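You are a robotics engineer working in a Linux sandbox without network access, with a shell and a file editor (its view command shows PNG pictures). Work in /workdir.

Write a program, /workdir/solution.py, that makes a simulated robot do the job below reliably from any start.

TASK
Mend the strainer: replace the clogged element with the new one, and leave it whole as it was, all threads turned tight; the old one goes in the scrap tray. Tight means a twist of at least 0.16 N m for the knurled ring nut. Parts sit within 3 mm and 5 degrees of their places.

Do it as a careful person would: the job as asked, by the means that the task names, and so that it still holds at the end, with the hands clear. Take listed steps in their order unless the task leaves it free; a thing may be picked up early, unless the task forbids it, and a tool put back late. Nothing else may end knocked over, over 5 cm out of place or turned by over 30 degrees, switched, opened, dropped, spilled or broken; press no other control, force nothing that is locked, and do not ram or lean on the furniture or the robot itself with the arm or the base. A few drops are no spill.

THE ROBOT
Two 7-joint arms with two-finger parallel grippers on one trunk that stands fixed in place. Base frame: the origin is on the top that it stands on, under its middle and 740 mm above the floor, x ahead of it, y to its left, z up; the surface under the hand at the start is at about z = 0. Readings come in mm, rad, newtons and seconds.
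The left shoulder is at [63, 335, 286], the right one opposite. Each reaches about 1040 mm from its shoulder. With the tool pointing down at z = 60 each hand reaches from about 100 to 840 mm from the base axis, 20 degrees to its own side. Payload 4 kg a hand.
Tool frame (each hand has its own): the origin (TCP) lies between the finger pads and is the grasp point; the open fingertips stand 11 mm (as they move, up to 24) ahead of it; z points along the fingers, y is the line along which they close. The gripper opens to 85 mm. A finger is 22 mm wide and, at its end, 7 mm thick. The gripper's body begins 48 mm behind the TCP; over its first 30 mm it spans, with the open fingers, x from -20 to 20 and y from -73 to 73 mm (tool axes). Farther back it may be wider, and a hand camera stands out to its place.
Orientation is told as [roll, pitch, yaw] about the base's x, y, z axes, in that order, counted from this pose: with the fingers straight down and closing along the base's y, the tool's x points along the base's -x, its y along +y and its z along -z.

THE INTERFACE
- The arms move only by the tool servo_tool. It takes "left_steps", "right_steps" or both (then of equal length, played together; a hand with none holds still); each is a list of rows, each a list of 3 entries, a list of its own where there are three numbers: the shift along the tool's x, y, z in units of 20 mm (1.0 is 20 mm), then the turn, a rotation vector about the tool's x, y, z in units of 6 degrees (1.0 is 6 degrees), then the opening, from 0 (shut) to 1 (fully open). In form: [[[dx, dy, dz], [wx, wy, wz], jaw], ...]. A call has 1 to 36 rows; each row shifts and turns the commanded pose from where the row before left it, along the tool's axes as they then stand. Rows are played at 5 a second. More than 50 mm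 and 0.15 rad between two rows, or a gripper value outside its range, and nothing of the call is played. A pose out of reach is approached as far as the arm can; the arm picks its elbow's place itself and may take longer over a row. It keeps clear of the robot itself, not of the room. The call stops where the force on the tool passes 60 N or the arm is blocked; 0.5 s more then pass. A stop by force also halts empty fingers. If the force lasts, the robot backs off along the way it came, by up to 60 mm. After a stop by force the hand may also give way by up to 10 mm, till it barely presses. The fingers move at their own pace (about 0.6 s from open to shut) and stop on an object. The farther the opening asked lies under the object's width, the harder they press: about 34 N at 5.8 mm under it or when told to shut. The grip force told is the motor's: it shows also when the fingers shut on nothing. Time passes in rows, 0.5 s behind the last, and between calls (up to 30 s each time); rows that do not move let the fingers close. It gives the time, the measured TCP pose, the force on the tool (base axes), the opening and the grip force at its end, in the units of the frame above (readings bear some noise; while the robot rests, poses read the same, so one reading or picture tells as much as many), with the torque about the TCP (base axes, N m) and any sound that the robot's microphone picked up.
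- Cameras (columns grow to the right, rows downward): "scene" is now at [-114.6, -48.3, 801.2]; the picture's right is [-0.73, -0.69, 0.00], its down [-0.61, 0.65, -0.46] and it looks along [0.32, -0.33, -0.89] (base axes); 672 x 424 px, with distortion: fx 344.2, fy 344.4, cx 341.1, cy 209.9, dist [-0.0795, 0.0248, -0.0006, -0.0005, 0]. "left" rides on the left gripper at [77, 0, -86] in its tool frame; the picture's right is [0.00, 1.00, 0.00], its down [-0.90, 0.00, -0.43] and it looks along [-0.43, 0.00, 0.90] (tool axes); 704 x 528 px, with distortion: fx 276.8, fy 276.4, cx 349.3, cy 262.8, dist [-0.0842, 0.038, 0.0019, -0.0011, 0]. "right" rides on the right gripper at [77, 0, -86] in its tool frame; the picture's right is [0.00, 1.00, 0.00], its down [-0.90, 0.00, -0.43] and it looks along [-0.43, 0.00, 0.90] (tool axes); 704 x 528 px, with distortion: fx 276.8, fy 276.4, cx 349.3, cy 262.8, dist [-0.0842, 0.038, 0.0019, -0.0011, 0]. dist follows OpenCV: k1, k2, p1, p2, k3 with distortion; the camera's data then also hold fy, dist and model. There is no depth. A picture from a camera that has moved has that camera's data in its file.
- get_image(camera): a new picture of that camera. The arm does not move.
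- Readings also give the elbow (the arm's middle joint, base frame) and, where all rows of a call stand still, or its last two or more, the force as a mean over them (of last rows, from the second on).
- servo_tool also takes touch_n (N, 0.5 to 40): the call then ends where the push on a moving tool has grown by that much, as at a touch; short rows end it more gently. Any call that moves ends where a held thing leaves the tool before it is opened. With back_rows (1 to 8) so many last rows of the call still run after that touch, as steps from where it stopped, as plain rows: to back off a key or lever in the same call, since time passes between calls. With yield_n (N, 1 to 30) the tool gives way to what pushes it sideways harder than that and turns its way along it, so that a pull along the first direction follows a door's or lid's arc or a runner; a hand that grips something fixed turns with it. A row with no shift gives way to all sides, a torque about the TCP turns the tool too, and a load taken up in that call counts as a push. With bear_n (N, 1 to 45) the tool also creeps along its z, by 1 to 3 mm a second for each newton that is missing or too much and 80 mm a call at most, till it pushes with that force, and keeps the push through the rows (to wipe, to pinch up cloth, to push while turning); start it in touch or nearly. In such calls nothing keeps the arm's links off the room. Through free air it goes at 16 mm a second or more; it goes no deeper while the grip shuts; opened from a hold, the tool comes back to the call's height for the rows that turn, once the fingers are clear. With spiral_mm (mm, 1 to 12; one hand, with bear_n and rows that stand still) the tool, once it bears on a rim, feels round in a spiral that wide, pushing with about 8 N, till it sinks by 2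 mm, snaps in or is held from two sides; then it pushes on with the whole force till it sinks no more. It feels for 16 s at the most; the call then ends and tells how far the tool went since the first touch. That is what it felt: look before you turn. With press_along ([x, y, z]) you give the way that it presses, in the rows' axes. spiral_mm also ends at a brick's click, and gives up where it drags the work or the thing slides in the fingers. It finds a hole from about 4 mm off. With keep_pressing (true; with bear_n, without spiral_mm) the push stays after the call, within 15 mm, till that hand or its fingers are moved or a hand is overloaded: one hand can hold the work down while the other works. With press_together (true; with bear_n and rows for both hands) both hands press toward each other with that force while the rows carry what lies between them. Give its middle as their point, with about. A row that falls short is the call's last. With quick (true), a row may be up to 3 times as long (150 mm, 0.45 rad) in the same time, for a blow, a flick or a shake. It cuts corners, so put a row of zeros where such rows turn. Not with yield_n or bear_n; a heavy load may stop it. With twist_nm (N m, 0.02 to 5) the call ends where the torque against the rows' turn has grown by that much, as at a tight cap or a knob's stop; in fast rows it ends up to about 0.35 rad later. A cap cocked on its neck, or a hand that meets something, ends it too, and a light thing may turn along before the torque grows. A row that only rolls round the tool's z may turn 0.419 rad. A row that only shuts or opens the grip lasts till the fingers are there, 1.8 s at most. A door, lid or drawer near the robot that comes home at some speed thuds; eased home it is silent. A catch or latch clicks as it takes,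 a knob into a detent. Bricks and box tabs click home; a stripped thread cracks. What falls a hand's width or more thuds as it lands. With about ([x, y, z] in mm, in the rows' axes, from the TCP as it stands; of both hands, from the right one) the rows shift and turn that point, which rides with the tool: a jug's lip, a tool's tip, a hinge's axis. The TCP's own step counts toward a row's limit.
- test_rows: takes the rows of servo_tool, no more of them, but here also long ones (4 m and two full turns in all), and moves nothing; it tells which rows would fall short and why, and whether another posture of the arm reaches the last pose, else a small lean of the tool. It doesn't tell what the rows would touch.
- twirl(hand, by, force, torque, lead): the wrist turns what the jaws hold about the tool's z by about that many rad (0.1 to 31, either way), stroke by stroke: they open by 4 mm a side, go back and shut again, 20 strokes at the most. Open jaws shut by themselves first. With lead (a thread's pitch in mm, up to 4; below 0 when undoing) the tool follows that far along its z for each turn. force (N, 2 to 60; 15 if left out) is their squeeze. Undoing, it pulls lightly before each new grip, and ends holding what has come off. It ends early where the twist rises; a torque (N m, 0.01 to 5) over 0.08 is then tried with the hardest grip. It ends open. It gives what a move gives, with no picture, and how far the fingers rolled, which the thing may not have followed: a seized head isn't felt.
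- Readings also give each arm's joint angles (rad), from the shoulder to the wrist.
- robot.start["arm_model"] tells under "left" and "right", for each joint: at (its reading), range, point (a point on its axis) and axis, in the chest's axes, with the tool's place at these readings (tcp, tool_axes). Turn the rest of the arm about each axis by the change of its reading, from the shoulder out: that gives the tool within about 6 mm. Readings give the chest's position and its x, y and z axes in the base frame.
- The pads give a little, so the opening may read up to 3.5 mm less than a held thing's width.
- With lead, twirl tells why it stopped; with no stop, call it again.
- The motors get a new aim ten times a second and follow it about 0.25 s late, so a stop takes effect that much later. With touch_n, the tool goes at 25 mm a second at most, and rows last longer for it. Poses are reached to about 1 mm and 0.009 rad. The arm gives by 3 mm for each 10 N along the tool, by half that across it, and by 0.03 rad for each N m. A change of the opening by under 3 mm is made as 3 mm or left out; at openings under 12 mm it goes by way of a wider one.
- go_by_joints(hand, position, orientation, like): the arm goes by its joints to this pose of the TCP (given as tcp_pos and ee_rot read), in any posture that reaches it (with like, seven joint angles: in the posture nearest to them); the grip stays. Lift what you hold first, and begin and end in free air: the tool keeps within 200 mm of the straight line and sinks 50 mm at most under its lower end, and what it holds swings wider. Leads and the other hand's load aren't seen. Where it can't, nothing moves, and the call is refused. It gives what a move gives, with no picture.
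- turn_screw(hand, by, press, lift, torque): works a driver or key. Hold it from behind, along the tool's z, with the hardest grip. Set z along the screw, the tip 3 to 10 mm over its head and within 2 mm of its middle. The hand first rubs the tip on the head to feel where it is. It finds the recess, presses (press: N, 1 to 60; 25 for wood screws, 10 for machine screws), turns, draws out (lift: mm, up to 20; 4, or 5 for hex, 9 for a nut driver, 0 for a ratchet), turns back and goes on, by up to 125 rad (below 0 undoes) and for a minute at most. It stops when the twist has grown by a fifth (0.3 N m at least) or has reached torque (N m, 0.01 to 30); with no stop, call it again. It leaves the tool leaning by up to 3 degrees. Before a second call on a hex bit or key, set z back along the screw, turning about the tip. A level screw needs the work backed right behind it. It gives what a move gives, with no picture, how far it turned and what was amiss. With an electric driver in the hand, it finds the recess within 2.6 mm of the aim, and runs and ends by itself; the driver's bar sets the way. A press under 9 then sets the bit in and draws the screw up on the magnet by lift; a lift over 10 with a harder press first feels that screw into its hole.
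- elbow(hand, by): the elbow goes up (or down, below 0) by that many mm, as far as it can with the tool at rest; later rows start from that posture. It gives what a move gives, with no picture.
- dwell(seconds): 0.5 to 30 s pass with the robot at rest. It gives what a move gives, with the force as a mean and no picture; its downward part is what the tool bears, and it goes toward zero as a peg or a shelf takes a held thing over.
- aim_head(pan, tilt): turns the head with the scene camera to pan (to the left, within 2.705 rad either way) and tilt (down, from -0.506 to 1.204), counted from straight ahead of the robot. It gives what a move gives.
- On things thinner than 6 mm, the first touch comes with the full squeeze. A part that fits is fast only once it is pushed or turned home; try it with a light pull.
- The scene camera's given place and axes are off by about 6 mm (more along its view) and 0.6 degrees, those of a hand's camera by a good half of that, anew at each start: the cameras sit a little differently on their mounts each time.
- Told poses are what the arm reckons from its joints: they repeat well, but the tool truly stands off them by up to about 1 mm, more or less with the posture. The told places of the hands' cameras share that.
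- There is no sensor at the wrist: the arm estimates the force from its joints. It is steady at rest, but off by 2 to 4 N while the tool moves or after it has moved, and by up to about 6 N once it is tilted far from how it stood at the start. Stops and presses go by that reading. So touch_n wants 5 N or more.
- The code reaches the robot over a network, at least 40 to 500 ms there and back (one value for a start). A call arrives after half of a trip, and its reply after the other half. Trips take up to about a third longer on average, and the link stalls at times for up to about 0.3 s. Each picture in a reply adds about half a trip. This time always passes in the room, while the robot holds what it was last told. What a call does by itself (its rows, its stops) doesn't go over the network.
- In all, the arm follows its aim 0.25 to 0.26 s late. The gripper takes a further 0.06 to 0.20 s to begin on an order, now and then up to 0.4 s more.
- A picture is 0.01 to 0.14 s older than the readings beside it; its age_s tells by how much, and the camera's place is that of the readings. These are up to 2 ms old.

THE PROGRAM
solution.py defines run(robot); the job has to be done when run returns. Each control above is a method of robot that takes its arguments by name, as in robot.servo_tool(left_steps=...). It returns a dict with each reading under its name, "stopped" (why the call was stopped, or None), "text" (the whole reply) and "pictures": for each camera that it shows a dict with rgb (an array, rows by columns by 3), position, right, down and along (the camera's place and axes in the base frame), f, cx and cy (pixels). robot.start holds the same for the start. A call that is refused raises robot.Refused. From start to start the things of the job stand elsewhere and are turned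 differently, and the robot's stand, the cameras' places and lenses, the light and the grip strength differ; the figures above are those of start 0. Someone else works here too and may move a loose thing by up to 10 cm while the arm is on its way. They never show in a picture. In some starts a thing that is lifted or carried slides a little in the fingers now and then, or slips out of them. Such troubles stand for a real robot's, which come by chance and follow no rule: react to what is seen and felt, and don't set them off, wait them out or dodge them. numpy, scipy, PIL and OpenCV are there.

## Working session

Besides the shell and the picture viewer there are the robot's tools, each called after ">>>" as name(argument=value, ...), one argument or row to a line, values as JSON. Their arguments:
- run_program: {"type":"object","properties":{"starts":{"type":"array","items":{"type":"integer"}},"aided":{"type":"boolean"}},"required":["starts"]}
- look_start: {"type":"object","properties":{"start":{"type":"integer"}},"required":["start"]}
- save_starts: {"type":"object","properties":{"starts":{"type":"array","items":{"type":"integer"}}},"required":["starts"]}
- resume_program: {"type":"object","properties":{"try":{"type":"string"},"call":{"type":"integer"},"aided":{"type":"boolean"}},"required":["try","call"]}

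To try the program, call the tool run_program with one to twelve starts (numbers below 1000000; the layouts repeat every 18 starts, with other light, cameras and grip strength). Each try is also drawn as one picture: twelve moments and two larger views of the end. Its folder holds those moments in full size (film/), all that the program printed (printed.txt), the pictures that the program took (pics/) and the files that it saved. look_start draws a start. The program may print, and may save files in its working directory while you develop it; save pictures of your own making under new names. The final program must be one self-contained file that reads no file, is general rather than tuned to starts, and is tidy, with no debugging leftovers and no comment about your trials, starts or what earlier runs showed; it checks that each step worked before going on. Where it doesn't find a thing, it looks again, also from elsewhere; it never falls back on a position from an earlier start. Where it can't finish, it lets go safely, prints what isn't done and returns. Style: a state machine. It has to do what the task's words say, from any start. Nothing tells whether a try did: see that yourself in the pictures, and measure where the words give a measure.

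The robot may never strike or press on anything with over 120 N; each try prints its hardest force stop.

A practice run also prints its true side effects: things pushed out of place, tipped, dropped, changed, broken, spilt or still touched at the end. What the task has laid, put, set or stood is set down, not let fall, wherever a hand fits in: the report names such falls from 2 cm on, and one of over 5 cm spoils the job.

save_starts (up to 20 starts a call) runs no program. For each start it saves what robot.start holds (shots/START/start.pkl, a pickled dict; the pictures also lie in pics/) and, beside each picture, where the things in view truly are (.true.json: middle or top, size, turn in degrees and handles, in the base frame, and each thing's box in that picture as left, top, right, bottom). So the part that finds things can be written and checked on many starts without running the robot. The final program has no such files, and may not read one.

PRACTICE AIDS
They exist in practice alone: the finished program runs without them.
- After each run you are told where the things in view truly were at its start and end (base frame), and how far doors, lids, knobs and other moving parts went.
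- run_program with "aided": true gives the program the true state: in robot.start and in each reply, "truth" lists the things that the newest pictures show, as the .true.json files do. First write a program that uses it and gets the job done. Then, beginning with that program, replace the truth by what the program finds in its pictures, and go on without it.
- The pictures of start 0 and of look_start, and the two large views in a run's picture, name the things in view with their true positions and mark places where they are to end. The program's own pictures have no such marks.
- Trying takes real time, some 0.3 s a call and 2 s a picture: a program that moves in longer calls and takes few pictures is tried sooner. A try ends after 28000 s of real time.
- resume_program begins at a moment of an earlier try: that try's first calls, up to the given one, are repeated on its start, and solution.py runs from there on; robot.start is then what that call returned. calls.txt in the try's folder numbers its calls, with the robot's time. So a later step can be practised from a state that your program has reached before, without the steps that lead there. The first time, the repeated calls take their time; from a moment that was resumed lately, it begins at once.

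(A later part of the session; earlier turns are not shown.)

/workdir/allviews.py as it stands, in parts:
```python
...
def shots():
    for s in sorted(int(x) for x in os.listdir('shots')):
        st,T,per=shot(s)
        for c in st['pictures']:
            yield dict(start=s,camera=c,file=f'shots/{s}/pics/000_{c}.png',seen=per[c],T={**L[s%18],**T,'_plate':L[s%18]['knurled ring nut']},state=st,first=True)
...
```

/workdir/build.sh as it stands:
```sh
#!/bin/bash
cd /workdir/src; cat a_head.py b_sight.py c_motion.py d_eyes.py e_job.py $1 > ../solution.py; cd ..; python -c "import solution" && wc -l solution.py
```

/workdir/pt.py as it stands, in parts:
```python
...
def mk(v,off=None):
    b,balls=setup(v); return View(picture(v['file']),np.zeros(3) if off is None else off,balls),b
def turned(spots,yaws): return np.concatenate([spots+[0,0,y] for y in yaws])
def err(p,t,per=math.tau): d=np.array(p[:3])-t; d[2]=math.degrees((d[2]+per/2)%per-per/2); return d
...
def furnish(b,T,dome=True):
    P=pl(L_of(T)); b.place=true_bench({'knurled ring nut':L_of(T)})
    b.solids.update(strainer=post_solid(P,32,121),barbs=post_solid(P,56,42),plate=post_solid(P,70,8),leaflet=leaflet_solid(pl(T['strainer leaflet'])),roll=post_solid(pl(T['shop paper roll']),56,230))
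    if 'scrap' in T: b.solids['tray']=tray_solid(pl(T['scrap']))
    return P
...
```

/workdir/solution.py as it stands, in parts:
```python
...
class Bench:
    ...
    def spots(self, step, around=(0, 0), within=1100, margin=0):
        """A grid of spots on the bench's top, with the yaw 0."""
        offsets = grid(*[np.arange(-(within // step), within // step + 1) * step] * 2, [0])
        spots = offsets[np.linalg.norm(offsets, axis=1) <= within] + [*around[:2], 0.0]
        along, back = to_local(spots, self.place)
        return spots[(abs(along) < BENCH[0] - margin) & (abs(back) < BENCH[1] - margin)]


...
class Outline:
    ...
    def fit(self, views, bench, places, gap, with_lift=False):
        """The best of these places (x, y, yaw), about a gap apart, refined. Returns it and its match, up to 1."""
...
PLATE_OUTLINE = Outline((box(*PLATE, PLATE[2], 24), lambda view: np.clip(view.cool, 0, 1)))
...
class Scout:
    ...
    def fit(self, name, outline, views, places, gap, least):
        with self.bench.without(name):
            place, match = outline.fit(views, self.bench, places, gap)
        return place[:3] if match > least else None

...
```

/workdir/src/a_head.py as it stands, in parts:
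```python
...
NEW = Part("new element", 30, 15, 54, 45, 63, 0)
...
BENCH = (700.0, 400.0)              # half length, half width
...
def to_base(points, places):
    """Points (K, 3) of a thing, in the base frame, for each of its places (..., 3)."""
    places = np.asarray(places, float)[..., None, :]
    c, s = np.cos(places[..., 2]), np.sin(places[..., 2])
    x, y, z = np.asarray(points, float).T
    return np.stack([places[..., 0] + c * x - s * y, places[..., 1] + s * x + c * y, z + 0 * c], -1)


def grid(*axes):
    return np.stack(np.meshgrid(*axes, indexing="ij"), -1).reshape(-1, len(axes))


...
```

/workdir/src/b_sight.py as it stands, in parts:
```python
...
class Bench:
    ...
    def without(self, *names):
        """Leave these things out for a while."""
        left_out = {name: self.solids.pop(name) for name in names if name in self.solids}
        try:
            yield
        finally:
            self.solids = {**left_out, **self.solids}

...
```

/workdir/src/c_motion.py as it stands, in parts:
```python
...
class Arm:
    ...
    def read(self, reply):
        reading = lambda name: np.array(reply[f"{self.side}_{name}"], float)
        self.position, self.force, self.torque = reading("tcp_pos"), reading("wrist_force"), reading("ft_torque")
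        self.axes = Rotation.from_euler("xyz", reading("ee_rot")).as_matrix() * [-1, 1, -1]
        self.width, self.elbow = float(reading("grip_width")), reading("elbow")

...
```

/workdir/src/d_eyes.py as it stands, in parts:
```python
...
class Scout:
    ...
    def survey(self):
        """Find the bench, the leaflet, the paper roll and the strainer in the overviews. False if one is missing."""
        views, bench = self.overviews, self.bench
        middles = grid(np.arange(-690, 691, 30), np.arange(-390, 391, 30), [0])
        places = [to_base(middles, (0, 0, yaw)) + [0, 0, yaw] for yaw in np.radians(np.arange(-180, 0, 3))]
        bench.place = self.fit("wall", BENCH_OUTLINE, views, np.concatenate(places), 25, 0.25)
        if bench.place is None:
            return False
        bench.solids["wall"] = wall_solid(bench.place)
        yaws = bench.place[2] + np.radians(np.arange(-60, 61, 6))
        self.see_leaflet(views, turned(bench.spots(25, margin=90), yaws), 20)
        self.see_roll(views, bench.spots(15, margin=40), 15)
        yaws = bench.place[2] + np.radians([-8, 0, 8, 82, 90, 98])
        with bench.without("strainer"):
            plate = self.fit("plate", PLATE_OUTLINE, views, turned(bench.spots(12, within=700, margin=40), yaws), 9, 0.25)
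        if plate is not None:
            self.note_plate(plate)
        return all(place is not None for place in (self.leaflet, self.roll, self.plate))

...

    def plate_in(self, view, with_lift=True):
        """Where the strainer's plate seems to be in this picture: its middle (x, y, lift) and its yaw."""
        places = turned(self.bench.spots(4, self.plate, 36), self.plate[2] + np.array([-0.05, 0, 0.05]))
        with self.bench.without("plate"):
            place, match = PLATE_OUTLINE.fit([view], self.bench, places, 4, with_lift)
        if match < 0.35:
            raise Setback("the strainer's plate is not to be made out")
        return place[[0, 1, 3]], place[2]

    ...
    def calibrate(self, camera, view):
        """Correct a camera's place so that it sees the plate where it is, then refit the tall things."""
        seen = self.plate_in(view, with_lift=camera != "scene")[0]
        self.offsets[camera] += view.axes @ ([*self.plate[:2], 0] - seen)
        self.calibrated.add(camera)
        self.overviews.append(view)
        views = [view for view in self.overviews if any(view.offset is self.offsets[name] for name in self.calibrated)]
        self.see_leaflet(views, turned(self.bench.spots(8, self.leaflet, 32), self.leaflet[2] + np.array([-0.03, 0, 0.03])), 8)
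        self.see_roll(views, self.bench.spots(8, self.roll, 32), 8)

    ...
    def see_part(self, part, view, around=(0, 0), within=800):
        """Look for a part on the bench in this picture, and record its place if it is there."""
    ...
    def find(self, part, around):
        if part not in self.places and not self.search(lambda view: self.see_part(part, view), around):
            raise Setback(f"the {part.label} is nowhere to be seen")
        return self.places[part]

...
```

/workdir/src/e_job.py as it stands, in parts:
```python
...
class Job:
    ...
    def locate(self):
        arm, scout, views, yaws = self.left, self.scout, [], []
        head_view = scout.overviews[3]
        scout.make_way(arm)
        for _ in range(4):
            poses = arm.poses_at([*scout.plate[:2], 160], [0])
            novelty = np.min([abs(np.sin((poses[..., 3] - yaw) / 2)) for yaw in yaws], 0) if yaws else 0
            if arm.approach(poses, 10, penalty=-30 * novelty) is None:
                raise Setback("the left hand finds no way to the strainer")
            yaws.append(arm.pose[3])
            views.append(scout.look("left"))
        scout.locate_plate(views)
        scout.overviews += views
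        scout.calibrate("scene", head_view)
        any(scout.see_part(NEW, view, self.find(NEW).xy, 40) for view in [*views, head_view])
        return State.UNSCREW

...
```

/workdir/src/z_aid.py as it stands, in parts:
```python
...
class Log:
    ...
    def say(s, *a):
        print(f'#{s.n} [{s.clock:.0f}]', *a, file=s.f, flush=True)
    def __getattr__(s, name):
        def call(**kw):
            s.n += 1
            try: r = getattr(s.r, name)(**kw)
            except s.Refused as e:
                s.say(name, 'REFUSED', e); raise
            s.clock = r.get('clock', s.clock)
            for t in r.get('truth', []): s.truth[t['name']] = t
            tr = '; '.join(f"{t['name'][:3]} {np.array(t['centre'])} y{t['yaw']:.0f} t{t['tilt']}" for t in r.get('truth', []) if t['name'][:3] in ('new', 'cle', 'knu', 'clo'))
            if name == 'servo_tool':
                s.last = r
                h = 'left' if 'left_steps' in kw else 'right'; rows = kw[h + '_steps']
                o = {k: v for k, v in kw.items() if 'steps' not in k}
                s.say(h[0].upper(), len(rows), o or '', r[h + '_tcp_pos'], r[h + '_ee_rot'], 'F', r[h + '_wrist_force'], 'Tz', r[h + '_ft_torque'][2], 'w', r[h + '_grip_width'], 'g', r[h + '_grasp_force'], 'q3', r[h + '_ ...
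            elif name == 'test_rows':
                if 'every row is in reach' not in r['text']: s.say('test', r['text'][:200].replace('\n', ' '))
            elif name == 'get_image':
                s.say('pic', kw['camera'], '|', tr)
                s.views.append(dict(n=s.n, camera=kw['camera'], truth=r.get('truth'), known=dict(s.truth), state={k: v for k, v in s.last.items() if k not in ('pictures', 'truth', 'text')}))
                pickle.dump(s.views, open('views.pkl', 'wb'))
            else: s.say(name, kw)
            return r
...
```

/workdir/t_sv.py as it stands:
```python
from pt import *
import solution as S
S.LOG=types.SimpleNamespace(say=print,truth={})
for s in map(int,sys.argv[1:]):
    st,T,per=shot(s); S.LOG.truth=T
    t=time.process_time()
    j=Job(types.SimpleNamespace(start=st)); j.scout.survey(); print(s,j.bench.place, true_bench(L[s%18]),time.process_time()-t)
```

View /workdir/shots/0/pics/000_scene.png

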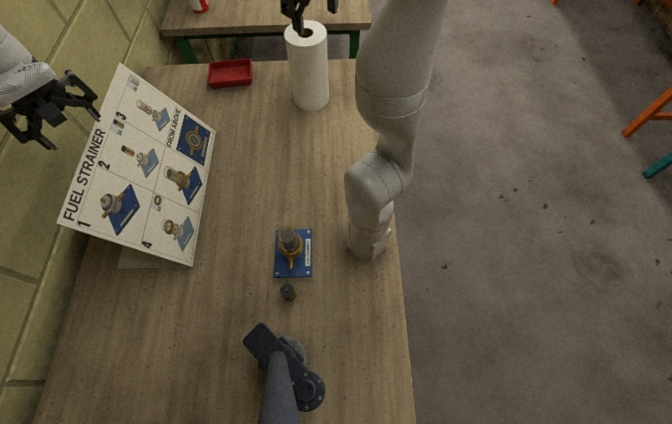

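```bash
cd /workdir && cat > t_pl.py <<'E'
from pt import *
import solution as S
S.LOG=types.SimpleNamespace(say=lambda *a:None,truth={})
for v in shots():
    if v['camera']!='scene': continue
    w,b=mk(v); P=furnish(b,v['T']); del b.solids['barbs'], b.solids['plate']
    o=f"{v['start']}"
    for gap in (4,6,8):
        p,m=PLATE_OUTLINE.fit([w],b,turned(b.spots(4,P,36),P[2]+np.array([-.05,0,.05])),gap); o+=f' {err(p,P)} {m:.2f}'
    print(o)
E
python t_pl.py
```

```text
0 [ 6.   1.2 -0.4] 0.39 [ 6.   1.4 -0.7] 0.45 [ 6.   1.2 -0.4] 0.35
1 [ 9.4 -6.9 -3.4] 0.30 [ 8.1 -5.6 -5.3] 0.32 [ 9.2 -6.8 -3.4] 0.29
2 [ 8.4 -8.1 -1.2] 0.32 [ 8.3 -8.2 -1.3] 0.29 [ 8.2 -8.2 -1.4] 0.28
3 [ 3.6 -9.2 -0.6] 0.36 [ 3.6 -9.1 -0.5] 0.33 [ 3.8 -9.  -0.6] 0.28
4 [12.   3.9  1.6] 0.41 [11.9  4.2  1.2] 0.46 [12.   4.   1.5] 0.44
5 [-0.8 -3.  -1.5] 0.44 [-0.8 -3.6 -0.3] 0.48 [-0.8 -3.  -1.5] 0.48
6 [17.  -1.   2.5] 0.19 [ 7.4 -7.6 -4. ] 0.17 [ 6.8 -8.2 -4.1] 0.18
7 [13.6 -4.  -2.6] 0.32 [11.8 -4.8 -4. ] 0.30 [13.5 -4.  -2.7] 0.26
8 [ -0.2 -10.1  -1. ] 0.34 [ -0.2 -10.3  -1.3] 0.35 [ -0.2 -10.2  -0.9] 0.35
9 [6.6 3.1 1.5] 0.41 [7.2 3.6 2.7] 0.48 [6.8 3.5 2.2] 0.48
10 [  0.1 -12.   -0.5] 0.42 [  0.4 -12.1  -0.2] 0.43 [  0.2 -12.   -0.6] 0.41
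11 [2.6 5.1 0.9] 0.38 [3.5 6.4 3. ] 0.44 [3.2 5.8 2.1] 0.43
12 [ 2.   2.6 -2.2] 0.36 [ 2.   2.6 -2.3] 0.40 [ 1.8  3.2 -1.4] 0.41
13 [ 4.4  1.8 -0.8] 0.44 [4.4 1.6 0. ] 0.50 [ 4.2  1.8 -0.6] 0.49
14 [-6.  -8.5 -0.8] 0.46 [-6.2 -8.2 -1.2] 0.49 [-6.  -8.2 -1.2] 0.40
15 [-17.1  -7.4  -1. ] 0.50 [-17.1  -7.4  -1.1] 0.57 [-17.2  -7.5  -1.2] 0.57
16 [-3.2 -2.  -0.6] 0.52 [-3.2 -2.2 -0.3] 0.58 [-3.2 -2.  -0.6] 0.56
17 [-1.6 -9.9 -1.4] 0.36 [-1.8 -9.7 -1.3] 0.32 [-1.8 -9.8 -1.4] 0.27
18 [ -4.  -10.9  -1. ] 0.44 [-3.2 -9.9 -0.6] 0.53 [ -3.2 -10.   -0.5] 0.51
19 [ 4.6 -1.4 -1.5] 0.40 [ 4.1 -2.2 -1.8] 0.43 [ 4.2 -2.2 -2.1] 0.42
20 [-7.5  0.  -1.4] 0.51 [-8.2  0.  -2.6] 0.58 [-7.5  0.  -1.3] 0.55
21 [10.8 -3.1 -2.8] 0.32 [11.2 -2.4  0.4] 0.32 [10.5 -3.2 -3.1] 0.24
22 [ 6.8  2.5 -0.3] 0.37 [ 6.8  2.6 -0.1] 0.43 [ 6.8  2.5 -0.4] 0.40
23 [ 0.5  0.  -1.5] 0.37 [ 0.4 -0.1 -1.3] 0.39 [ 0.5  0.  -1.5] 0.35
24 [9.2 4.9 0.8] 0.48 [9.3 5.1 0.6] 0.51 [9.2 5.  0.7] 0.49
25 [-1.8 -2.8 -2.1] 0.46 [-1.8 -2.8 -2. ] 0.52 [-1.8 -2.8 -2.1] 0.50
26 [-16.2  -2.9   0.2] 0.26 [-16.2  -2.9   0.3] 0.29 [-16.   -3.    0.2] 0.30
27 [ 0.5 -5.6 -0.6] 0.39 [ 0.8 -5.5 -0.1] 0.38 [ 0.5 -5.8 -0.7] 0.40
28 [6.9 2.2 2.7] 0.34 [6.9 2.3 2.6] 0.36 [7.  2.2 2.7] 0.35
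29 [-0.1 -4.8 -1.8] 0.37 [-0.1 -4.8 -1.8] 0.41 [-0.2 -4.8 -1.7] 0.41
30 [8.9 3.1 2.2] 0.39 [9.  3.2 1.7] 0.39 [8.8 3.2 2.3] 0.43
31 [ 4.   2.5 -3.3] 0.36 [ 4.2  2.8 -1.7] 0.39 [ 4.   2.5 -3.3] 0.40
32 [  5.1 -12.9  -1. ] 0.34 [  5.1 -12.9  -0.8] 0.34 [  5.  -13.   -1.2] 0.29
33 [2.5 6.  0.8] 0.43 [2.  6.2 0.4] 0.49 [2.5 6.  0.6] 0.45
34 [15.2  5.8  3.9] 0.37 [15.   6.4  3. ] 0.37 [11.   2.2 -1.1] 0.39
35 [-6.9 10.8  0. ] 0.45 [-6.2 10.1 -0.6] 0.51 [-7.  11.  -0.2] 0.51
53 [ 5.  -6.  -0.8] 0.29 [ 3.4 -7.2 -3.1] 0.33 [ 5.2 -7.  -1.7] 0.27
71 [ 0.9 -8.4 -0.8] 0.33 [ 0.8 -8.4 -1.2] 0.37 [-0.2 -9.2 -2.4] 0.39
```

```bash
cd /workdir && python - <<'E'
import re
p='src/d_eyes.py'; s=open(p).read()
s=s.replace('''        places = [to_base(middles, (0, 0, yaw)) + [0, 0, yaw] for yaw in np.radians(np.arange(-180, 0, 3))]
''','''        middles = middles[(abs(middles[:, :2]) < np.subtract(BENCH, 100)).all(1)]
        places = [to_base(middles, (0, 0, yaw)) + [0, 0, yaw] for yaw in np.radians(np.arange(-90, 91, 3))]
''')
s=s.replace('''        middles = grid(np.arange(-690, 691, 30), np.arange(-390, 391, 30), [0])
        middles = middles[(abs(middles[:, :2]) < np.subtract(BENCH, 100)).all(1)]
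''','''        middles = grid(np.arange(0, 601, 30), np.arange(-300, 301, 30), [0])
''')
s=s.replace('''    def plate_in(self, view, with_lift=True):
        """Where the strainer's plate seems to be in this picture: its middle (x, y, lift) and its yaw."""
        places = turned(self.bench.spots(4, self.plate, 36), self.plate[2] + np.array([-0.05, 0, 0.05]))
        with self.bench.without("plate"):
            place, match = PLATE_OUTLINE.fit([view], self.bench, places, 4, with_lift)
        if match < 0.35:
''','''    def plate_in(self, view, close=True):
        """Where the strainer's plate seems to be in this picture: its middle (x, y, lift) and its yaw."""
        places = turned(self.bench.spots(4, self.plate, 36), self.plate[2] + np.array([-0.05, 0, 0.05]))
        with self.bench.without("plate", None if close else "strainer"):
            place, match = PLATE_OUTLINE.fit([view], self.bench, places, 4 if close else 6, with_lift=close)
        if match < (0.35 if close else 0.25):
''')
s=s.replace('self.plate_in(view, with_lift=camera != "scene")[0]','self.plate_in(view, close=camera != "scene")[0]')
open(p,'w').write(s)
E
./build.sh z_aid.py; sed -i 's/del b.solids\[.barbs.\], b.solids\[.plate.\]/del b.solids["barbs"], b.solids["plate"], b.solids["strainer"]/; s/for gap in (4,6,8)/for gap in (6,)/' t_pl.py; python t_pl.py | awk '{printf "%s:%s ", $1,$NF}'; echo; (python t_sv.py $(seq 0 17) > my/sv1.txt & python t_sv.py $(seq 18 35) 53 71 > my/sv2.txt; wait); cat my/sv1.txt my/sv2.txt | paste - - | sed -E 's/SEE survey //; s/  +/ /g; s/\[ /[/g; s/(plate|leaf|roll) \[[^]]*\] err/\1/g' | cut -c1-230
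```

```text
1303 solution.py
0:0.57 1:0.57 2:0.59 3:0.57 4:0.60 5:0.64 6:0.54 7:0.60 8:0.56 9:0.55 10:0.64 11:0.62 12:0.50 13:0.56 14:0.60 15:0.61 16:0.63 17:0.70 18:0.58 19:0.54 20:0.63 21:0.59 22:0.60 23:0.58 24:0.62 25:0.61 26:0.58 27:0.59 28:0.65 29:0.57 30:0.50 31:0.52 32:0.58 33:0.64 34:0.49 35:0.65 53:0.67 71:0.66 
True [0.42, 0.99, 0.89, 0.44] plate [-0.3 -7.6] yaw -0.5 leaf [4. 1.2] yaw -0.9 roll [-2.2 -3.1] yaw -49.0 [0. 0. 0.]	0 [268.7 -86.5 -0.8] [267. -86. -0.8] 6.159375216
True [0.81, 0.99, 0.86, 0.62] plate [7.8 -1.4] yaw 1.5 leaf [-0.4 -5.1] yaw 0.0 roll [0.1 -1.2] yaw -49.0 [0. 0. 0.]	1 [268.7 -81.1 -0.8] [267. -86. -0.8] 5.878706096
True [0.58, 1.0, 0.86, 0.6] plate [8.9 -8.4] yaw -0.1 leaf [7.1 -6.5] yaw -0.3 roll [-6. -0.2] yaw -49.0 [0. 0. 0.]	2 [263.2 -80.2 -0.8] [267. -86. -0.8] 5.706833139999999
True [0.89, 0.91, 0.74, 0.43] plate [-4.2 2.3] yaw -0.2 leaf [-4.5 -7.1] yaw 0.7 roll [-3.9 -4.6] yaw -49.0 [0. 0. 0.]	3 [304. -124.9 -0.8] [303. -122. -0.8] 5.630548786999999
True [0.81, 0.69, 0.78, 0.43] plate [0.6 -4.7] yaw 0.1 leaf [7.8 3.8] yaw -0.3 roll [-1.3 -0.5] yaw -49.0 [0. 0. 0.]	4 [261.7 -157.1 -0.8] [267. -157. -0.8] 5.745438973999999
True [0.74, 0.94, 0.9, 0.63] plate [0. -2.3] yaw 0.1 leaf [0.6 -1.4] yaw 0.1 roll [-10.2 2.6] yaw -49.0 [0. 0. 0.]	5 [264.7 -91.1 -0.8] [267. -86. -0.8] 5.729794301999998
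True [0.73, 0.93, 0.79, 0.55] plate [12.7 -8.1] yaw -1.4 leaf [0.2 -8.4] yaw 0.5 roll [-2.8 -6.5] yaw -49.0 [0. 0. 0.]	6 [235.8 -124.2 -0.8] [232. -122. -0.8] 5.889846312000003
True [0.71, 0.99, 0.85, 0.59] plate [9.8 -0.5] yaw 1.4 leaf [5. -6.6] yaw 0.3 roll [1.1 -3.1] yaw -49.0 [0. 0. 0.]	7 [268.7 -91.2 -0.8] [267. -86. -0.8] 6.160357290999997
True [0.75, 0.87, 0.69, 0.55] plate [-0. -9.2] yaw -0.3 leaf [11.4 -19. ] yaw 0.6 roll [1.3 -2.8] yaw -49.0 [0. 0. 0.]	8 [195.6 -16.5 -0.8] [197. -16. -0.8] 6.074651740999997
True [0.81, 0.69, 0.85, 0.65] plate [1.1 4. ] yaw 0.9 leaf [0.6 1.9] yaw 0.2 roll [-1.3 2.8] yaw -49.0 [0. 0. 0.]	9 [262.5 -156.3 -0.8] [267. -157. -0.8] 5.815803451000001
True [0.68, 0.96, 0.66, 0.66] plate [1.1 -11.3] yaw 0.2 leaf [1.6 -8.2] yaw -0.3 roll [-0.8 -1. ] yaw -49.0 [0. 0. 0.]	10 [157.2 -57.3 -0.8] [161. -51. -0.8] 6.333919737000002
True [0.7, 0.77, 0.84, 0.64] plate [1.1 3.9] yaw -0.2 leaf [0.6 3.2] yaw 0.6 roll [1.3 7.2] yaw -49.0 [0. 0. 0.]	11 [192.6 -89.5 -0.8] [197. -86. -0.8] 6.023800785000006
True [0.52, 0.83, 0.74, 0.59] plate [3.5 -0.5] yaw -0.7 leaf [-3.2 1.4] yaw -4.1 roll [-0.5 0.9] yaw -49.0 [0. 0. 0.]	12 [338. -153.2 -0.8] [338. -157. -0.8] 5.610804013999996
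True [0.66, 0.99, 0.78, 0.64] plate [7.8 -2.6] yaw 1.2 leaf [1.1 0.5] yaw -0.6 roll [-2.2 0.2] yaw -49.0 [0. 0. 0.]	13 [271.1 -85.5 -0.8] [267. -86. -0.8] 5.8609556800000036
True [0.6, 0.99, 0.8, 0.62] plate [-6.2 -7.3] yaw 0.3 leaf [2. -3.4] yaw -0.3 roll [-0.8 -0.2] yaw -49.0 [0. 0. 0.]	14 [267.1 -90.3 -0.8] [267. -86. -0.8] 5.798756292999997
True [0.6, 0.87, 0.61, 0.34] plate [0.1 -7.8] yaw -0.2 leaf [0.2 -1.5] yaw -0.6 roll [0.6 0.2] yaw -49.0 [0. 0. 0.]	15 [256.9 -95. -0.8] [267. -86. -0.8] 5.965464716
True [0.85, 0.97, 0.78, 0.52] plate [3.1 -6.7] yaw 0.4 leaf [-1.6 1.1] yaw -0.4 roll [1.7 -5.6] yaw -49.0 [0. 0. 0.]	16 [294.6 -112.4 -0.8] [303. -122. -0.8] 5.838137543000002
True [0.87, 0.73, 0.62, 0.72] plate [-1.2 -9.2] yaw -0.1 leaf [-2.8 -11.2] yaw -0.8 roll [-0.8 2.5] yaw -49.0 [0. 0. 0.]	17 [156.4 -129.6 -0.8] [161. -122. -0.8] 5.809109684999996
True [0.53, 0.85, 0.7, 0.62] plate [4.5 -2.5] yaw 0.1 leaf [-6. -8.8] yaw 1.0 roll [1.5 -2.6] yaw -49.0 [0. 0. 0.]	18 [268. -92. -0.8] [267. -86. -0.8] 5.928732688
True [0.71, 0.94, 0.95, 0.59] plate [-0.3 4.4] yaw 0.5 leaf [-1.6 -1.4] yaw -0.5 roll [-6. -0.7] yaw -49.0 [0. 0. 0.]	19 [264.8 -85.8 -0.8] [267. -86. -0.8] 5.59056288
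True [0.7, 0.99, 0.92, 0.65] plate [-5.6 -0.1] yaw -0.9 leaf [-1. -1.5] yaw -0.8 roll [-5.5 -3.5] yaw -49.0 [0. 0. 0.]	20 [264.7 -89.5 -0.8] [267. -86. -0.8] 5.949011106999999
True [0.91, 0.7, 0.76, 0.59] plate [4.1 1.3] yaw -0.2 leaf [3. 1.6] yaw 2.1 roll [3.1 4.3] yaw -49.0 [0. 0. 0.]	21 [305.6 -121. -0.8] [303. -122. -0.8] 5.880478264000001
True [0.8, 0.75, 0.81, 0.61] plate [3.4 4.3] yaw 0.9 leaf [-2.2 -1.9] yaw -0.3 roll [0.1 2.8] yaw -49.0 [0. 0. 0.]	22 [264.1 -157.1 -0.8] [267. -157. -0.8] 5.575345843999997
True [0.63, 0.97, 0.79, 0.69] plate [-0.6 5.6] yaw 0.4 leaf [-1.9 4.2] yaw -0.4 roll [-5. 1.6] yaw -49.0 [0. 0. 0.]	23 [269.5 -87.1 -0.8] [267. -86. -0.8] 5.703134208999998
True [0.74, 0.85, 0.9, 0.64] plate [9.3 4.2] yaw 0.4 leaf [3.1 4.1] yaw -2.2 roll [2.4 -3.6] yaw -49.0 [0. 0. 0.]	24 [231.1 -129.6 -0.8] [232. -122. -0.8] 5.964816184
True [0.72, 0.98, 0.84, 0.61] plate [-0.3 -2.3] yaw -0.4 leaf [-1.9 -3.5] yaw 0.2 roll [-3.6 -0.2] yaw -49.0 [0. 0. 0.]	25 [261.9 -86.6 -0.8] [267. -86. -0.8] 5.785420961999996
True [0.79, 0.91, 0.86, 0.55] plate [-16.2 -2.2] yaw -0.0 leaf [0.1 0.4] yaw 0.2 roll [-12.8 -3.2] yaw -49.0 [0. 0. 0.]	26 [197.2 -18.1 -0.8] [197. -16. -0.8] 6.016137613000005
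True [0.82, 0.75, 0.9, 0.64] plate [2.2 0.1] yaw 0.8 leaf [0. -2.2] yaw 0.1 roll [-0.8 1.8] yaw -49.0 [0. 0. 0.]	27 [264.8 -157.9 -0.8] [267. -157. -0.8] 6.011926912999996
True [0.76, 0.96, 0.72, 0.67] plate [5.5 0.7] yaw 0.6 leaf [-0.9 1.1] yaw -0.5 roll [-2.2 3.2] yaw -49.0 [0. 0. 0.]	28 [155.6 -49.5 -0.8] [161. -51. -0.8] 6.392360018000005
True [0.71, 0.97, 0.74, 0.64] plate [1.4 -3.6] yaw -0.4 leaf [5. -4.9] yaw -0.8 roll [-0.6 2.1] yaw -49.0 [0. 0. 0.]	29 [202.8 -98.9 -0.8] [197. -86. -0.8] 6.087479465000001
True [0.49, 0.98, 0.78, 0.43] plate [-5.5 -1.3] yaw -0.5 leaf [-0.8 2.6] yaw -0.2 roll [-4.7 -4.2] yaw -49.0 [0. 0. 0.]	30 [354.3 -175.2 -0.8] [338. -157. -0.8] 5.82154396
True [0.66, 0.97, 0.83, 0.59] plate [-2.2 3.6] yaw -0.0 leaf [4.9 3.6] yaw -0.3 roll [-0.3 0.7] yaw -49.0 [0. 0. 0.]	31 [265.6 -92.8 -0.8] [267. -86. -0.8] 5.775996890000002
True [0.58, 0.9, 0.86, 0.56] plate [5.6 -12.3] yaw 0.6 leaf [0.8 1.6] yaw -0.0 roll [-0.3 -5.4] yaw -49.0 [0. 0. 0.]	32 [271.9 -92.8 -0.8] [267. -86. -0.8] 5.856385658999997
True [0.53, 0.91, 0.88, 0.64] plate [1.4 5.8] yaw 0.0 leaf [-3.5 5.4] yaw -0.6 roll [-0.8 0.2] yaw -49.0 [0. 0. 0.]	33 [272.5 -85.6 -0.8] [267. -86. -0.8] 5.8119707759999955
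True [0.74, 0.78, 0.83, 0.41] plate [-1.5 0.5] yaw -0.1 leaf [-2.9 0.5] yaw 1.7 roll [-1.1 1.9] yaw -49.0 [0. 0. 0.]	34 [304.1 -117.8 -0.8] [303. -122. -0.8] 5.795713914999993
True [0.84, 0.71, 0.76, 0.66] plate [-6.8 10.1] yaw -0.4 leaf [-10.2 6.2] yaw -0.5 roll [-2.6 3.4] yaw -49.0 [0. 0. 0.]	35 [158.6 -118.6 -0.8] [161. -122. -0.8] 5.8340635760000055
True [0.82, 0.68, 0.87, 0.7] plate [6.3 -7. ] yaw -0.2 leaf [7.2 -10.6] yaw -1.6 roll [0.2 -7.9] yaw -49.0 [0. 0. 0.]	53 [168.9 -126.5 -0.8] [161. -122. -0.8] 5.554429983999995
True [0.82, 0.89, 0.89, 0.7] plate [1.1 -7.6] yaw 0.3 leaf [-4. -6.9] yaw 0.2 roll [-5. -3.2] yaw -49.0 [0. 0. 0.]	71 [155.6 -126.5 -0.8] [161. -122. -0.8] 4.9081598060000005
```

```bash
cd /workdir && python - <<'E'
p='src/d_eyes.py'; s=open(p).read()
s=s.replace('if match < (0.35 if close else 0.25):','if match < 0.35:')
open(p,'w').write(s)
p='src/e_job.py'; s=open(p).read()
s=s.replace('''        scout.calibrate("scene", head_view)
        any(scout.see_part(NEW, view, self.find(NEW).xy, 40) for view in [*views, head_view])
''','''        with contextlib.suppress(Setback):
            scout.calibrate("scene", head_view)
        for view in [*views, head_view]:
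            if scout.see_part(NEW, view, self.find(NEW).xy, 40):
                break
''')
open(p,'w').write(s)
p='src/z_aid.py'; s=open(p).read()
s=s.replace("""or '', '|', tr)
            elif name == 'test_rows'""","""or '', '|', tr if tr != s.now.get('tr') else ''); s.now['tr'] = tr
            elif name == 'test_rows'""")
s=s.replace("s.say('pic', kw['camera'], '|', tr)","s.say('pic', kw['camera'], '|', tr if tr != s.now.get('tr') else ''); s.now['tr'] = tr")
open(p,'w').write(s)
E
./build.sh z_aid.py
```

```text
1306 solution.py
```

>>> run_program(
  starts=[0],
  aided=true,
)

```text
start 0: the program ran to its end; ended at 687 s after 423 calls; force stops 0; side effects: none; picture: runs/018_start0/film.png
truly, at the start (base frame, mm): new element middle [99.0, -108.0, 27.0], turned -149.0 degrees; clear strainer dome middle [168.0, -185.0, 89.0], turned -45.0 degrees; knurled ring nut middle [168.0, -185.0, 57.0], turned -45.0 degrees; clogged element middle [168.0, -185.0, 90.0], turned -45.0 degrees; scrap top [771.0, -465.0, 4.0], turned 50.0 degrees; strainer leaflet middle [536.0, -70.0, 133.0], turned -45.0 degrees; shop paper roll middle [508.0, -581.0, 115.0], turned 49.0 degrees
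truly, at the end (base frame, mm): new element middle [169.0, -185.0, 90.0], turned -143.0 degrees; clear strainer dome middle [169.0, -186.0, 89.0], turned -45.0 degrees; knurled ring nut middle [168.0, -185.0, 57.0], turned 39.0 degrees; clogged element middle [771.0, -463.0, 31.0], turned -64.0 degrees; scrap top [771.0, -465.0, 4.0], turned 50.0 degrees; strainer leaflet middle [536.0, -70.0, 133.0], turned -45.0 degrees
Setback while trying to put the clogged element in the scrap tray: the clogged element has left the right hand.
The strainer is mended, and the clogged element is in the scrap tray.
```

```bash
cd /workdir && cat > sl.sh <<'E'
#!/bin/bash
# short log: states, SEE, setbacks, stops
grep -E '=====|SEE|!!!!!|STOP|REFUSED|test |sound|heard' runs/$1/log.txt | sed -E 's/STOP stopped in row ([0-9]+) \([a-z]+ hand\): (.{0,42})[^|]*/STOP r\1 \2 /; s/\.0([],; ])/\1/g; s/\[ +/[/g; s/\. +/ /g; s/\.\]/]/g; s/  +/ /g; s/\| new.*//' | cut -c1-${2:-200}
E
chmod +x sl.sh; ./sl.sh 018_start0
```

```text
#0 [0] ===== SURVEY
#0 [0] SEE survey True [0.42, 0.99, 0.89, 0.44] plate [167.7 -192.6] err [-0.3 -7.6] yaw -0.5 leaf [540 -68.8] err [4 1.2] yaw -0.9 roll [505.8 -584.1] err [-2.2 -3.1] yaw -49 [0 0 0]
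#5 [13] SEE survey True [0.72, 0.99, 0.86, 0.51] plate [175.5 -183.7] err [7.5 1.3] yaw 0.7 leaf [540.6 -68.8] err [4.6 1.2] yaw -0.9 roll [506.7 -581.2] err [-1.3 -0.2] yaw -49 [0 0 0]
#6 [13] SEE see_part new element True [0.88] [104.9 -106.9] err [5.9 1.1] lie None
#6 [13] ===== LOCATE
#18 [43] SEE calibrate None [0.64, 0.58, 0.63, 0.82, 0.52, 0.96, 0.7] plate [168.7 -185.4] err [0.7 -0.4] yaw -0.2 leaf [537.1 -70.8] err [1.1 -0.8] yaw -1 roll [506 -584.2] err [-2 -3.2] yaw -49 [5.5
#18 [43] SEE see_part new element True [0.75] [99.6 -107.8] err [0.6 0.2] lie None
#18 [43] ===== UNSCREW
#24 [56] test left hand would fall short: row 7 (row 7: joint 7 at its end (1 is at the shoulder); short by 0 mm and 0.14 rad; another posture of the arm reaches the last pose)
#26 [56] SEE sweep [-0.8 2.2]
#106 [212] ===== LIFT_DOME
#107 [212] SEE see_part new element True [0.64] [98.9 -107 ] err [-0.1 1 ] lie None
#118 [234] L 22 {'touch_n': 6} [328.6, -265.7, 51] [0, 0.003, 0.792] F [-0.3, -2, 2.7] Tz -0.2 w 43.9 g 33.4 q3 -0.117 STOP r21 the force on the tool changed by as much a 
#119 [236] L 4 {'touch_n': 6} [328.8, -266.3, 50.7] [0.002, 0.003, 0.792] F [0.8, -1.8, 2.4] Tz -0.2 w 43.9 g 33.6 q3 -0.117 STOP r4 the force on the tool changed by as much a 
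#121 [238] ===== PULL_OLD
#122 [238] SEE see_part new element True [0.61] [96.5 -105.2] err [-2.5 2.8] lie None
#122 [238] SEE see_part dome True [0.79] [331.4 -265.3] err [3.4 0.7] lie None
#133 [261] L 22 {'touch_n': 6} [309, -105.6, 47.6] [0, 0.002, 0.886] F [1.1, -1.7, 2.9] Tz 0.05 w 29.7 g 34.2 q3 -0.105 STOP r20 the force on the tool changed by as much a 
#134 [262] L 4 {'touch_n': 6} [309, -105.7, 47.6] [0, 0.004, 0.886] F [1.1, -1.6, 3.1] Tz 0.05 w 29.7 g 33.7 q3 -0.106 STOP r3 the force on the tool changed by as much a | 
#136 [265] ===== FIT_NEW
#137 [265] SEE see_part new element True [0.57, 0.46] [98.9 -107 ] err [-0.1 1 ] lie None
#137 [265] SEE see_part dome True [0.77] [332.2 -266.3] err [4.2 -0.3] lie None
#137 [265] SEE see_part clogged element True [0.51, 0.39] [307 -105.3] err [-2 0.7] lie None
#141 [272] SEE see_part new element True [0.74, 0.34] [99.4 -107.5] err [0.4 0.5] lie None
#144 [276] SEE see_part new element True [0.66, 0.18] [99.8 -108 ] err [0.8 0 ] lie None
#151 [288] L 14 {'touch_n': 6} [168.4, -185.2, 108.4] [-0.002, 0.005, 2.257] F [0.3, -0.6, 1.6] Tz -0.1 w 30 g 33.6 q3 0.248 STOP r14 the force on the tool changed by as much a 
#152 [289] L 3 {'touch_n': 6} [168.4, -185.2, 108.4] [-0.002, 0.005, 2.257] F [-0.1, -1, 0.1] Tz -0.11 w 30 g 33.7 q3 0.246 STOP r3 the force on the tool changed by as much a | 
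#159 [298] L 17 {'touch_n': 6} [168.7, -185.6, 140.6] [-0.002, 0.005, 2.257] F [0.5, -0.2, 1.3] Tz 0 w 0 g 23.7 q3 0.243 STOP r12 the force on the tool changed by as much a 
#160 [300] L 7 {'touch_n': 6} [168.7, -186, 140.9] [-0.002, 0.005, 2.257] F [0.4, -1, 0.9] Tz -0.09 w 0 g 27.4 q3 0.241 STOP r3 the force on the tool changed by as much a | 
#162 [302] SEE feel_top 117.4
#162 [302] ===== FIT_DOME
#163 [302] SEE see_part dome False [0] 
#163 [302] SEE see_part clogged element True [0.67] [306.9 -104.9] err [-2.1 1.1] lie None
#167 [306] SEE see_part dome True [1] [328.4 -266.1] err [0.4 -0.1] lie None
#170 [309] SEE see_part dome True [1] [328.9 -266.4] err [0.9 -0.4] lie None
#177 [324] L 14 {'touch_n': 6} [168.4, -185.3, 108.1] [0.001, 0.002, 2.257] F [1.3, -1.6, 2.3] Tz -0.06 w 43.6 g 33.4 q3 0.209 STOP r14 the force on the tool changed by as much a 
#178 [325] L 3 {'touch_n': 6} [168.4, -185.3, 108.1] [0.001, 0.002, 2.257] F [1.5, -1.8, 2.3] Tz -0.05 w 43.6 g 33.8 q3 0.209 STOP r3 the force on the tool changed by as much a | 
#185 [335] L 18 {'touch_n': 6} [168.8, -185.2, 144.8] [0.002, 0.002, 2.262] F [0.4, -0.7, -0.4] Tz 0.05 w 0 g 23.6 q3 0.208 STOP r11 the force on the tool changed by as much a | 
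#186 [336] L 9 {'touch_n': 6} [168.9, -185.3, 144.7] [0.002, 0.002, 2.262] F [-0.1, -0.4, -0.1] Tz 0.04 w 0 g 24.1 q3 0.206 STOP r3 the force on the tool changed by as much a | 
#188 [338] SEE feel_top 121.2
#188 [338] ===== TIGHTEN
#195 [345] SEE sweep [-0.8 2.2]
#211 [375] L 17 {'twist_nm': 0.25} [168.2, -185.7, 78.4] [0, 0, 1.077] F [-1.2, -2.1, 0.2] Tz -0.08 w 58.1 g 20.1 q3 -0.141 STOP r8 the torque grew by the amount asked; the c 
#227 [391] SEE bears_twist False undone 32.0
#231 [398] L 17 {'twist_nm': 0.25} [168.1, -185.9, 78.8] [0, 0.002, 1.258] F [0.5, -0.4, 1.8] Tz -0.05 w 58.1 g 19.3 q3 -0.094 STOP r8 the torque grew by the amount asked; the c 
#247 [414] SEE bears_twist False undone 31.1
#251 [423] L 17 {'twist_nm': 0.25} [168.1, -185.2, 77.9] [0, 0, 0.388] F [0.3, -1, 2.1] Tz -0.18 w 58.1 g 19.8 q3 -0.332 STOP r11 the torque grew by the amount asked; the c 
#267 [439] SEE bears_twist False undone 29.3
#295 [494] L 17 {'twist_nm': 0.25} [168.1, -185.6, 78.7] [-0.001, 0, 1.066] F [-1.7, -1.8, 1] Tz 0.01 w 57.8 g 20 q3 -0.185 STOP r8 the torque grew by the amount asked; the c 
#311 [510] SEE bears_twist False undone 16.1
#339 [563] L 17 {'twist_nm': 0.25} [168.5, -185.6, 78.6] [0, 0, 1.941] F [0.6, -1.6, 1.3] Tz -0.11 w 57.8 g 18.8 q3 -0.024 STOP r4 the torque grew by the amount asked; the c 
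#353 [577] SEE bears_twist True undone 3.8
#366 [592] SEE bears_twist True undone 3.8
#369 [596] ===== SCRAP_OLD
#374 [608] SEE calibrate None [0.48, 0.95, 0.75] plate [168.7 -185.4] err [0.7 -0.4] yaw -84.2 leaf [537.1 -70.5] err [1.1 -0.5] yaw -1.1 roll [505.5 -584.2] err [-2.5 -3.2] yaw -49 [1.3 1.2 -2.7]
#375 [608] SEE see_tray False [] None
#376 [608] SEE see_tray False [] None
#377 [608] SEE see_tray False [] None
#380 [619] SEE see_tray True [0.86] [773.8 -465.9] err [2.8 -0.9] yaw -0.0
#383 [623] SEE see_tray True [0.98] [770 -463.1] err [-1 1.9] yaw 0.2
#384 [623] SEE tray_is_filled False
#388 [629] SEE see_part clogged element True [0.9] [308.7 -106.9] err [-0.3 -0.9] lie None
#391 [633] SEE see_part clogged element True [0.9] [309.3 -107.6] err [0.3 -1.6] lie None
#395 [639] R 33 [389.7, -253.8, 92.8] [0, 0.059, 2.686] F [0.1, -1.1, -2.4] Tz 0.08 w 0 g 26.6 q3 -0.429 STOP r9 the held thing left the tool; the commande 
#395 [639] !!!!! Setback('the clogged element has left the right hand')
#398 [645] ===== SCRAP_OLD
#401 [649] SEE see_tray True [0.97] [770.3 -462.8] err [-0.7 2.2] yaw 0.2
#402 [649] SEE tray_is_filled False
#403 [649] SEE see_part clogged element True [0.79] [376 -216.4] err [0 -0.4] lie None
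#407 [656] SEE see_part clogged element True [0.89] [375.5 -216.5] err [-0.5 -0.5] lie None
#410 [659] SEE see_part clogged element True [0.91] [376 -217] err [0 -1] lie None
#415 [669] SEE see_tray True [0.94] [769.7 -463.1] err [-1.3 1.9] yaw 0.4
#416 [674] R 23 {'touch_n': 6} [771.6, -462.9, 51.5] [0, 0.173, 2.236] F [-0.6, 0.2, 0.1] Tz 0.05 w 29 g 33.9 q3 -0.255 STOP r22 the force on the tool changed by as much a 
#417 [676] R 4 {'touch_n': 6} [771.2, -462.7, 51.7] [0, 0.171, 2.236] F [-1.1, 0.3, 0] Tz 0.11 w 29 g 33.8 q3 -0.253 STOP r4 the force on the tool changed by as much a | 
#421 [679] SEE tray_is_filled True
#421 [679] ===== CLEAR
```

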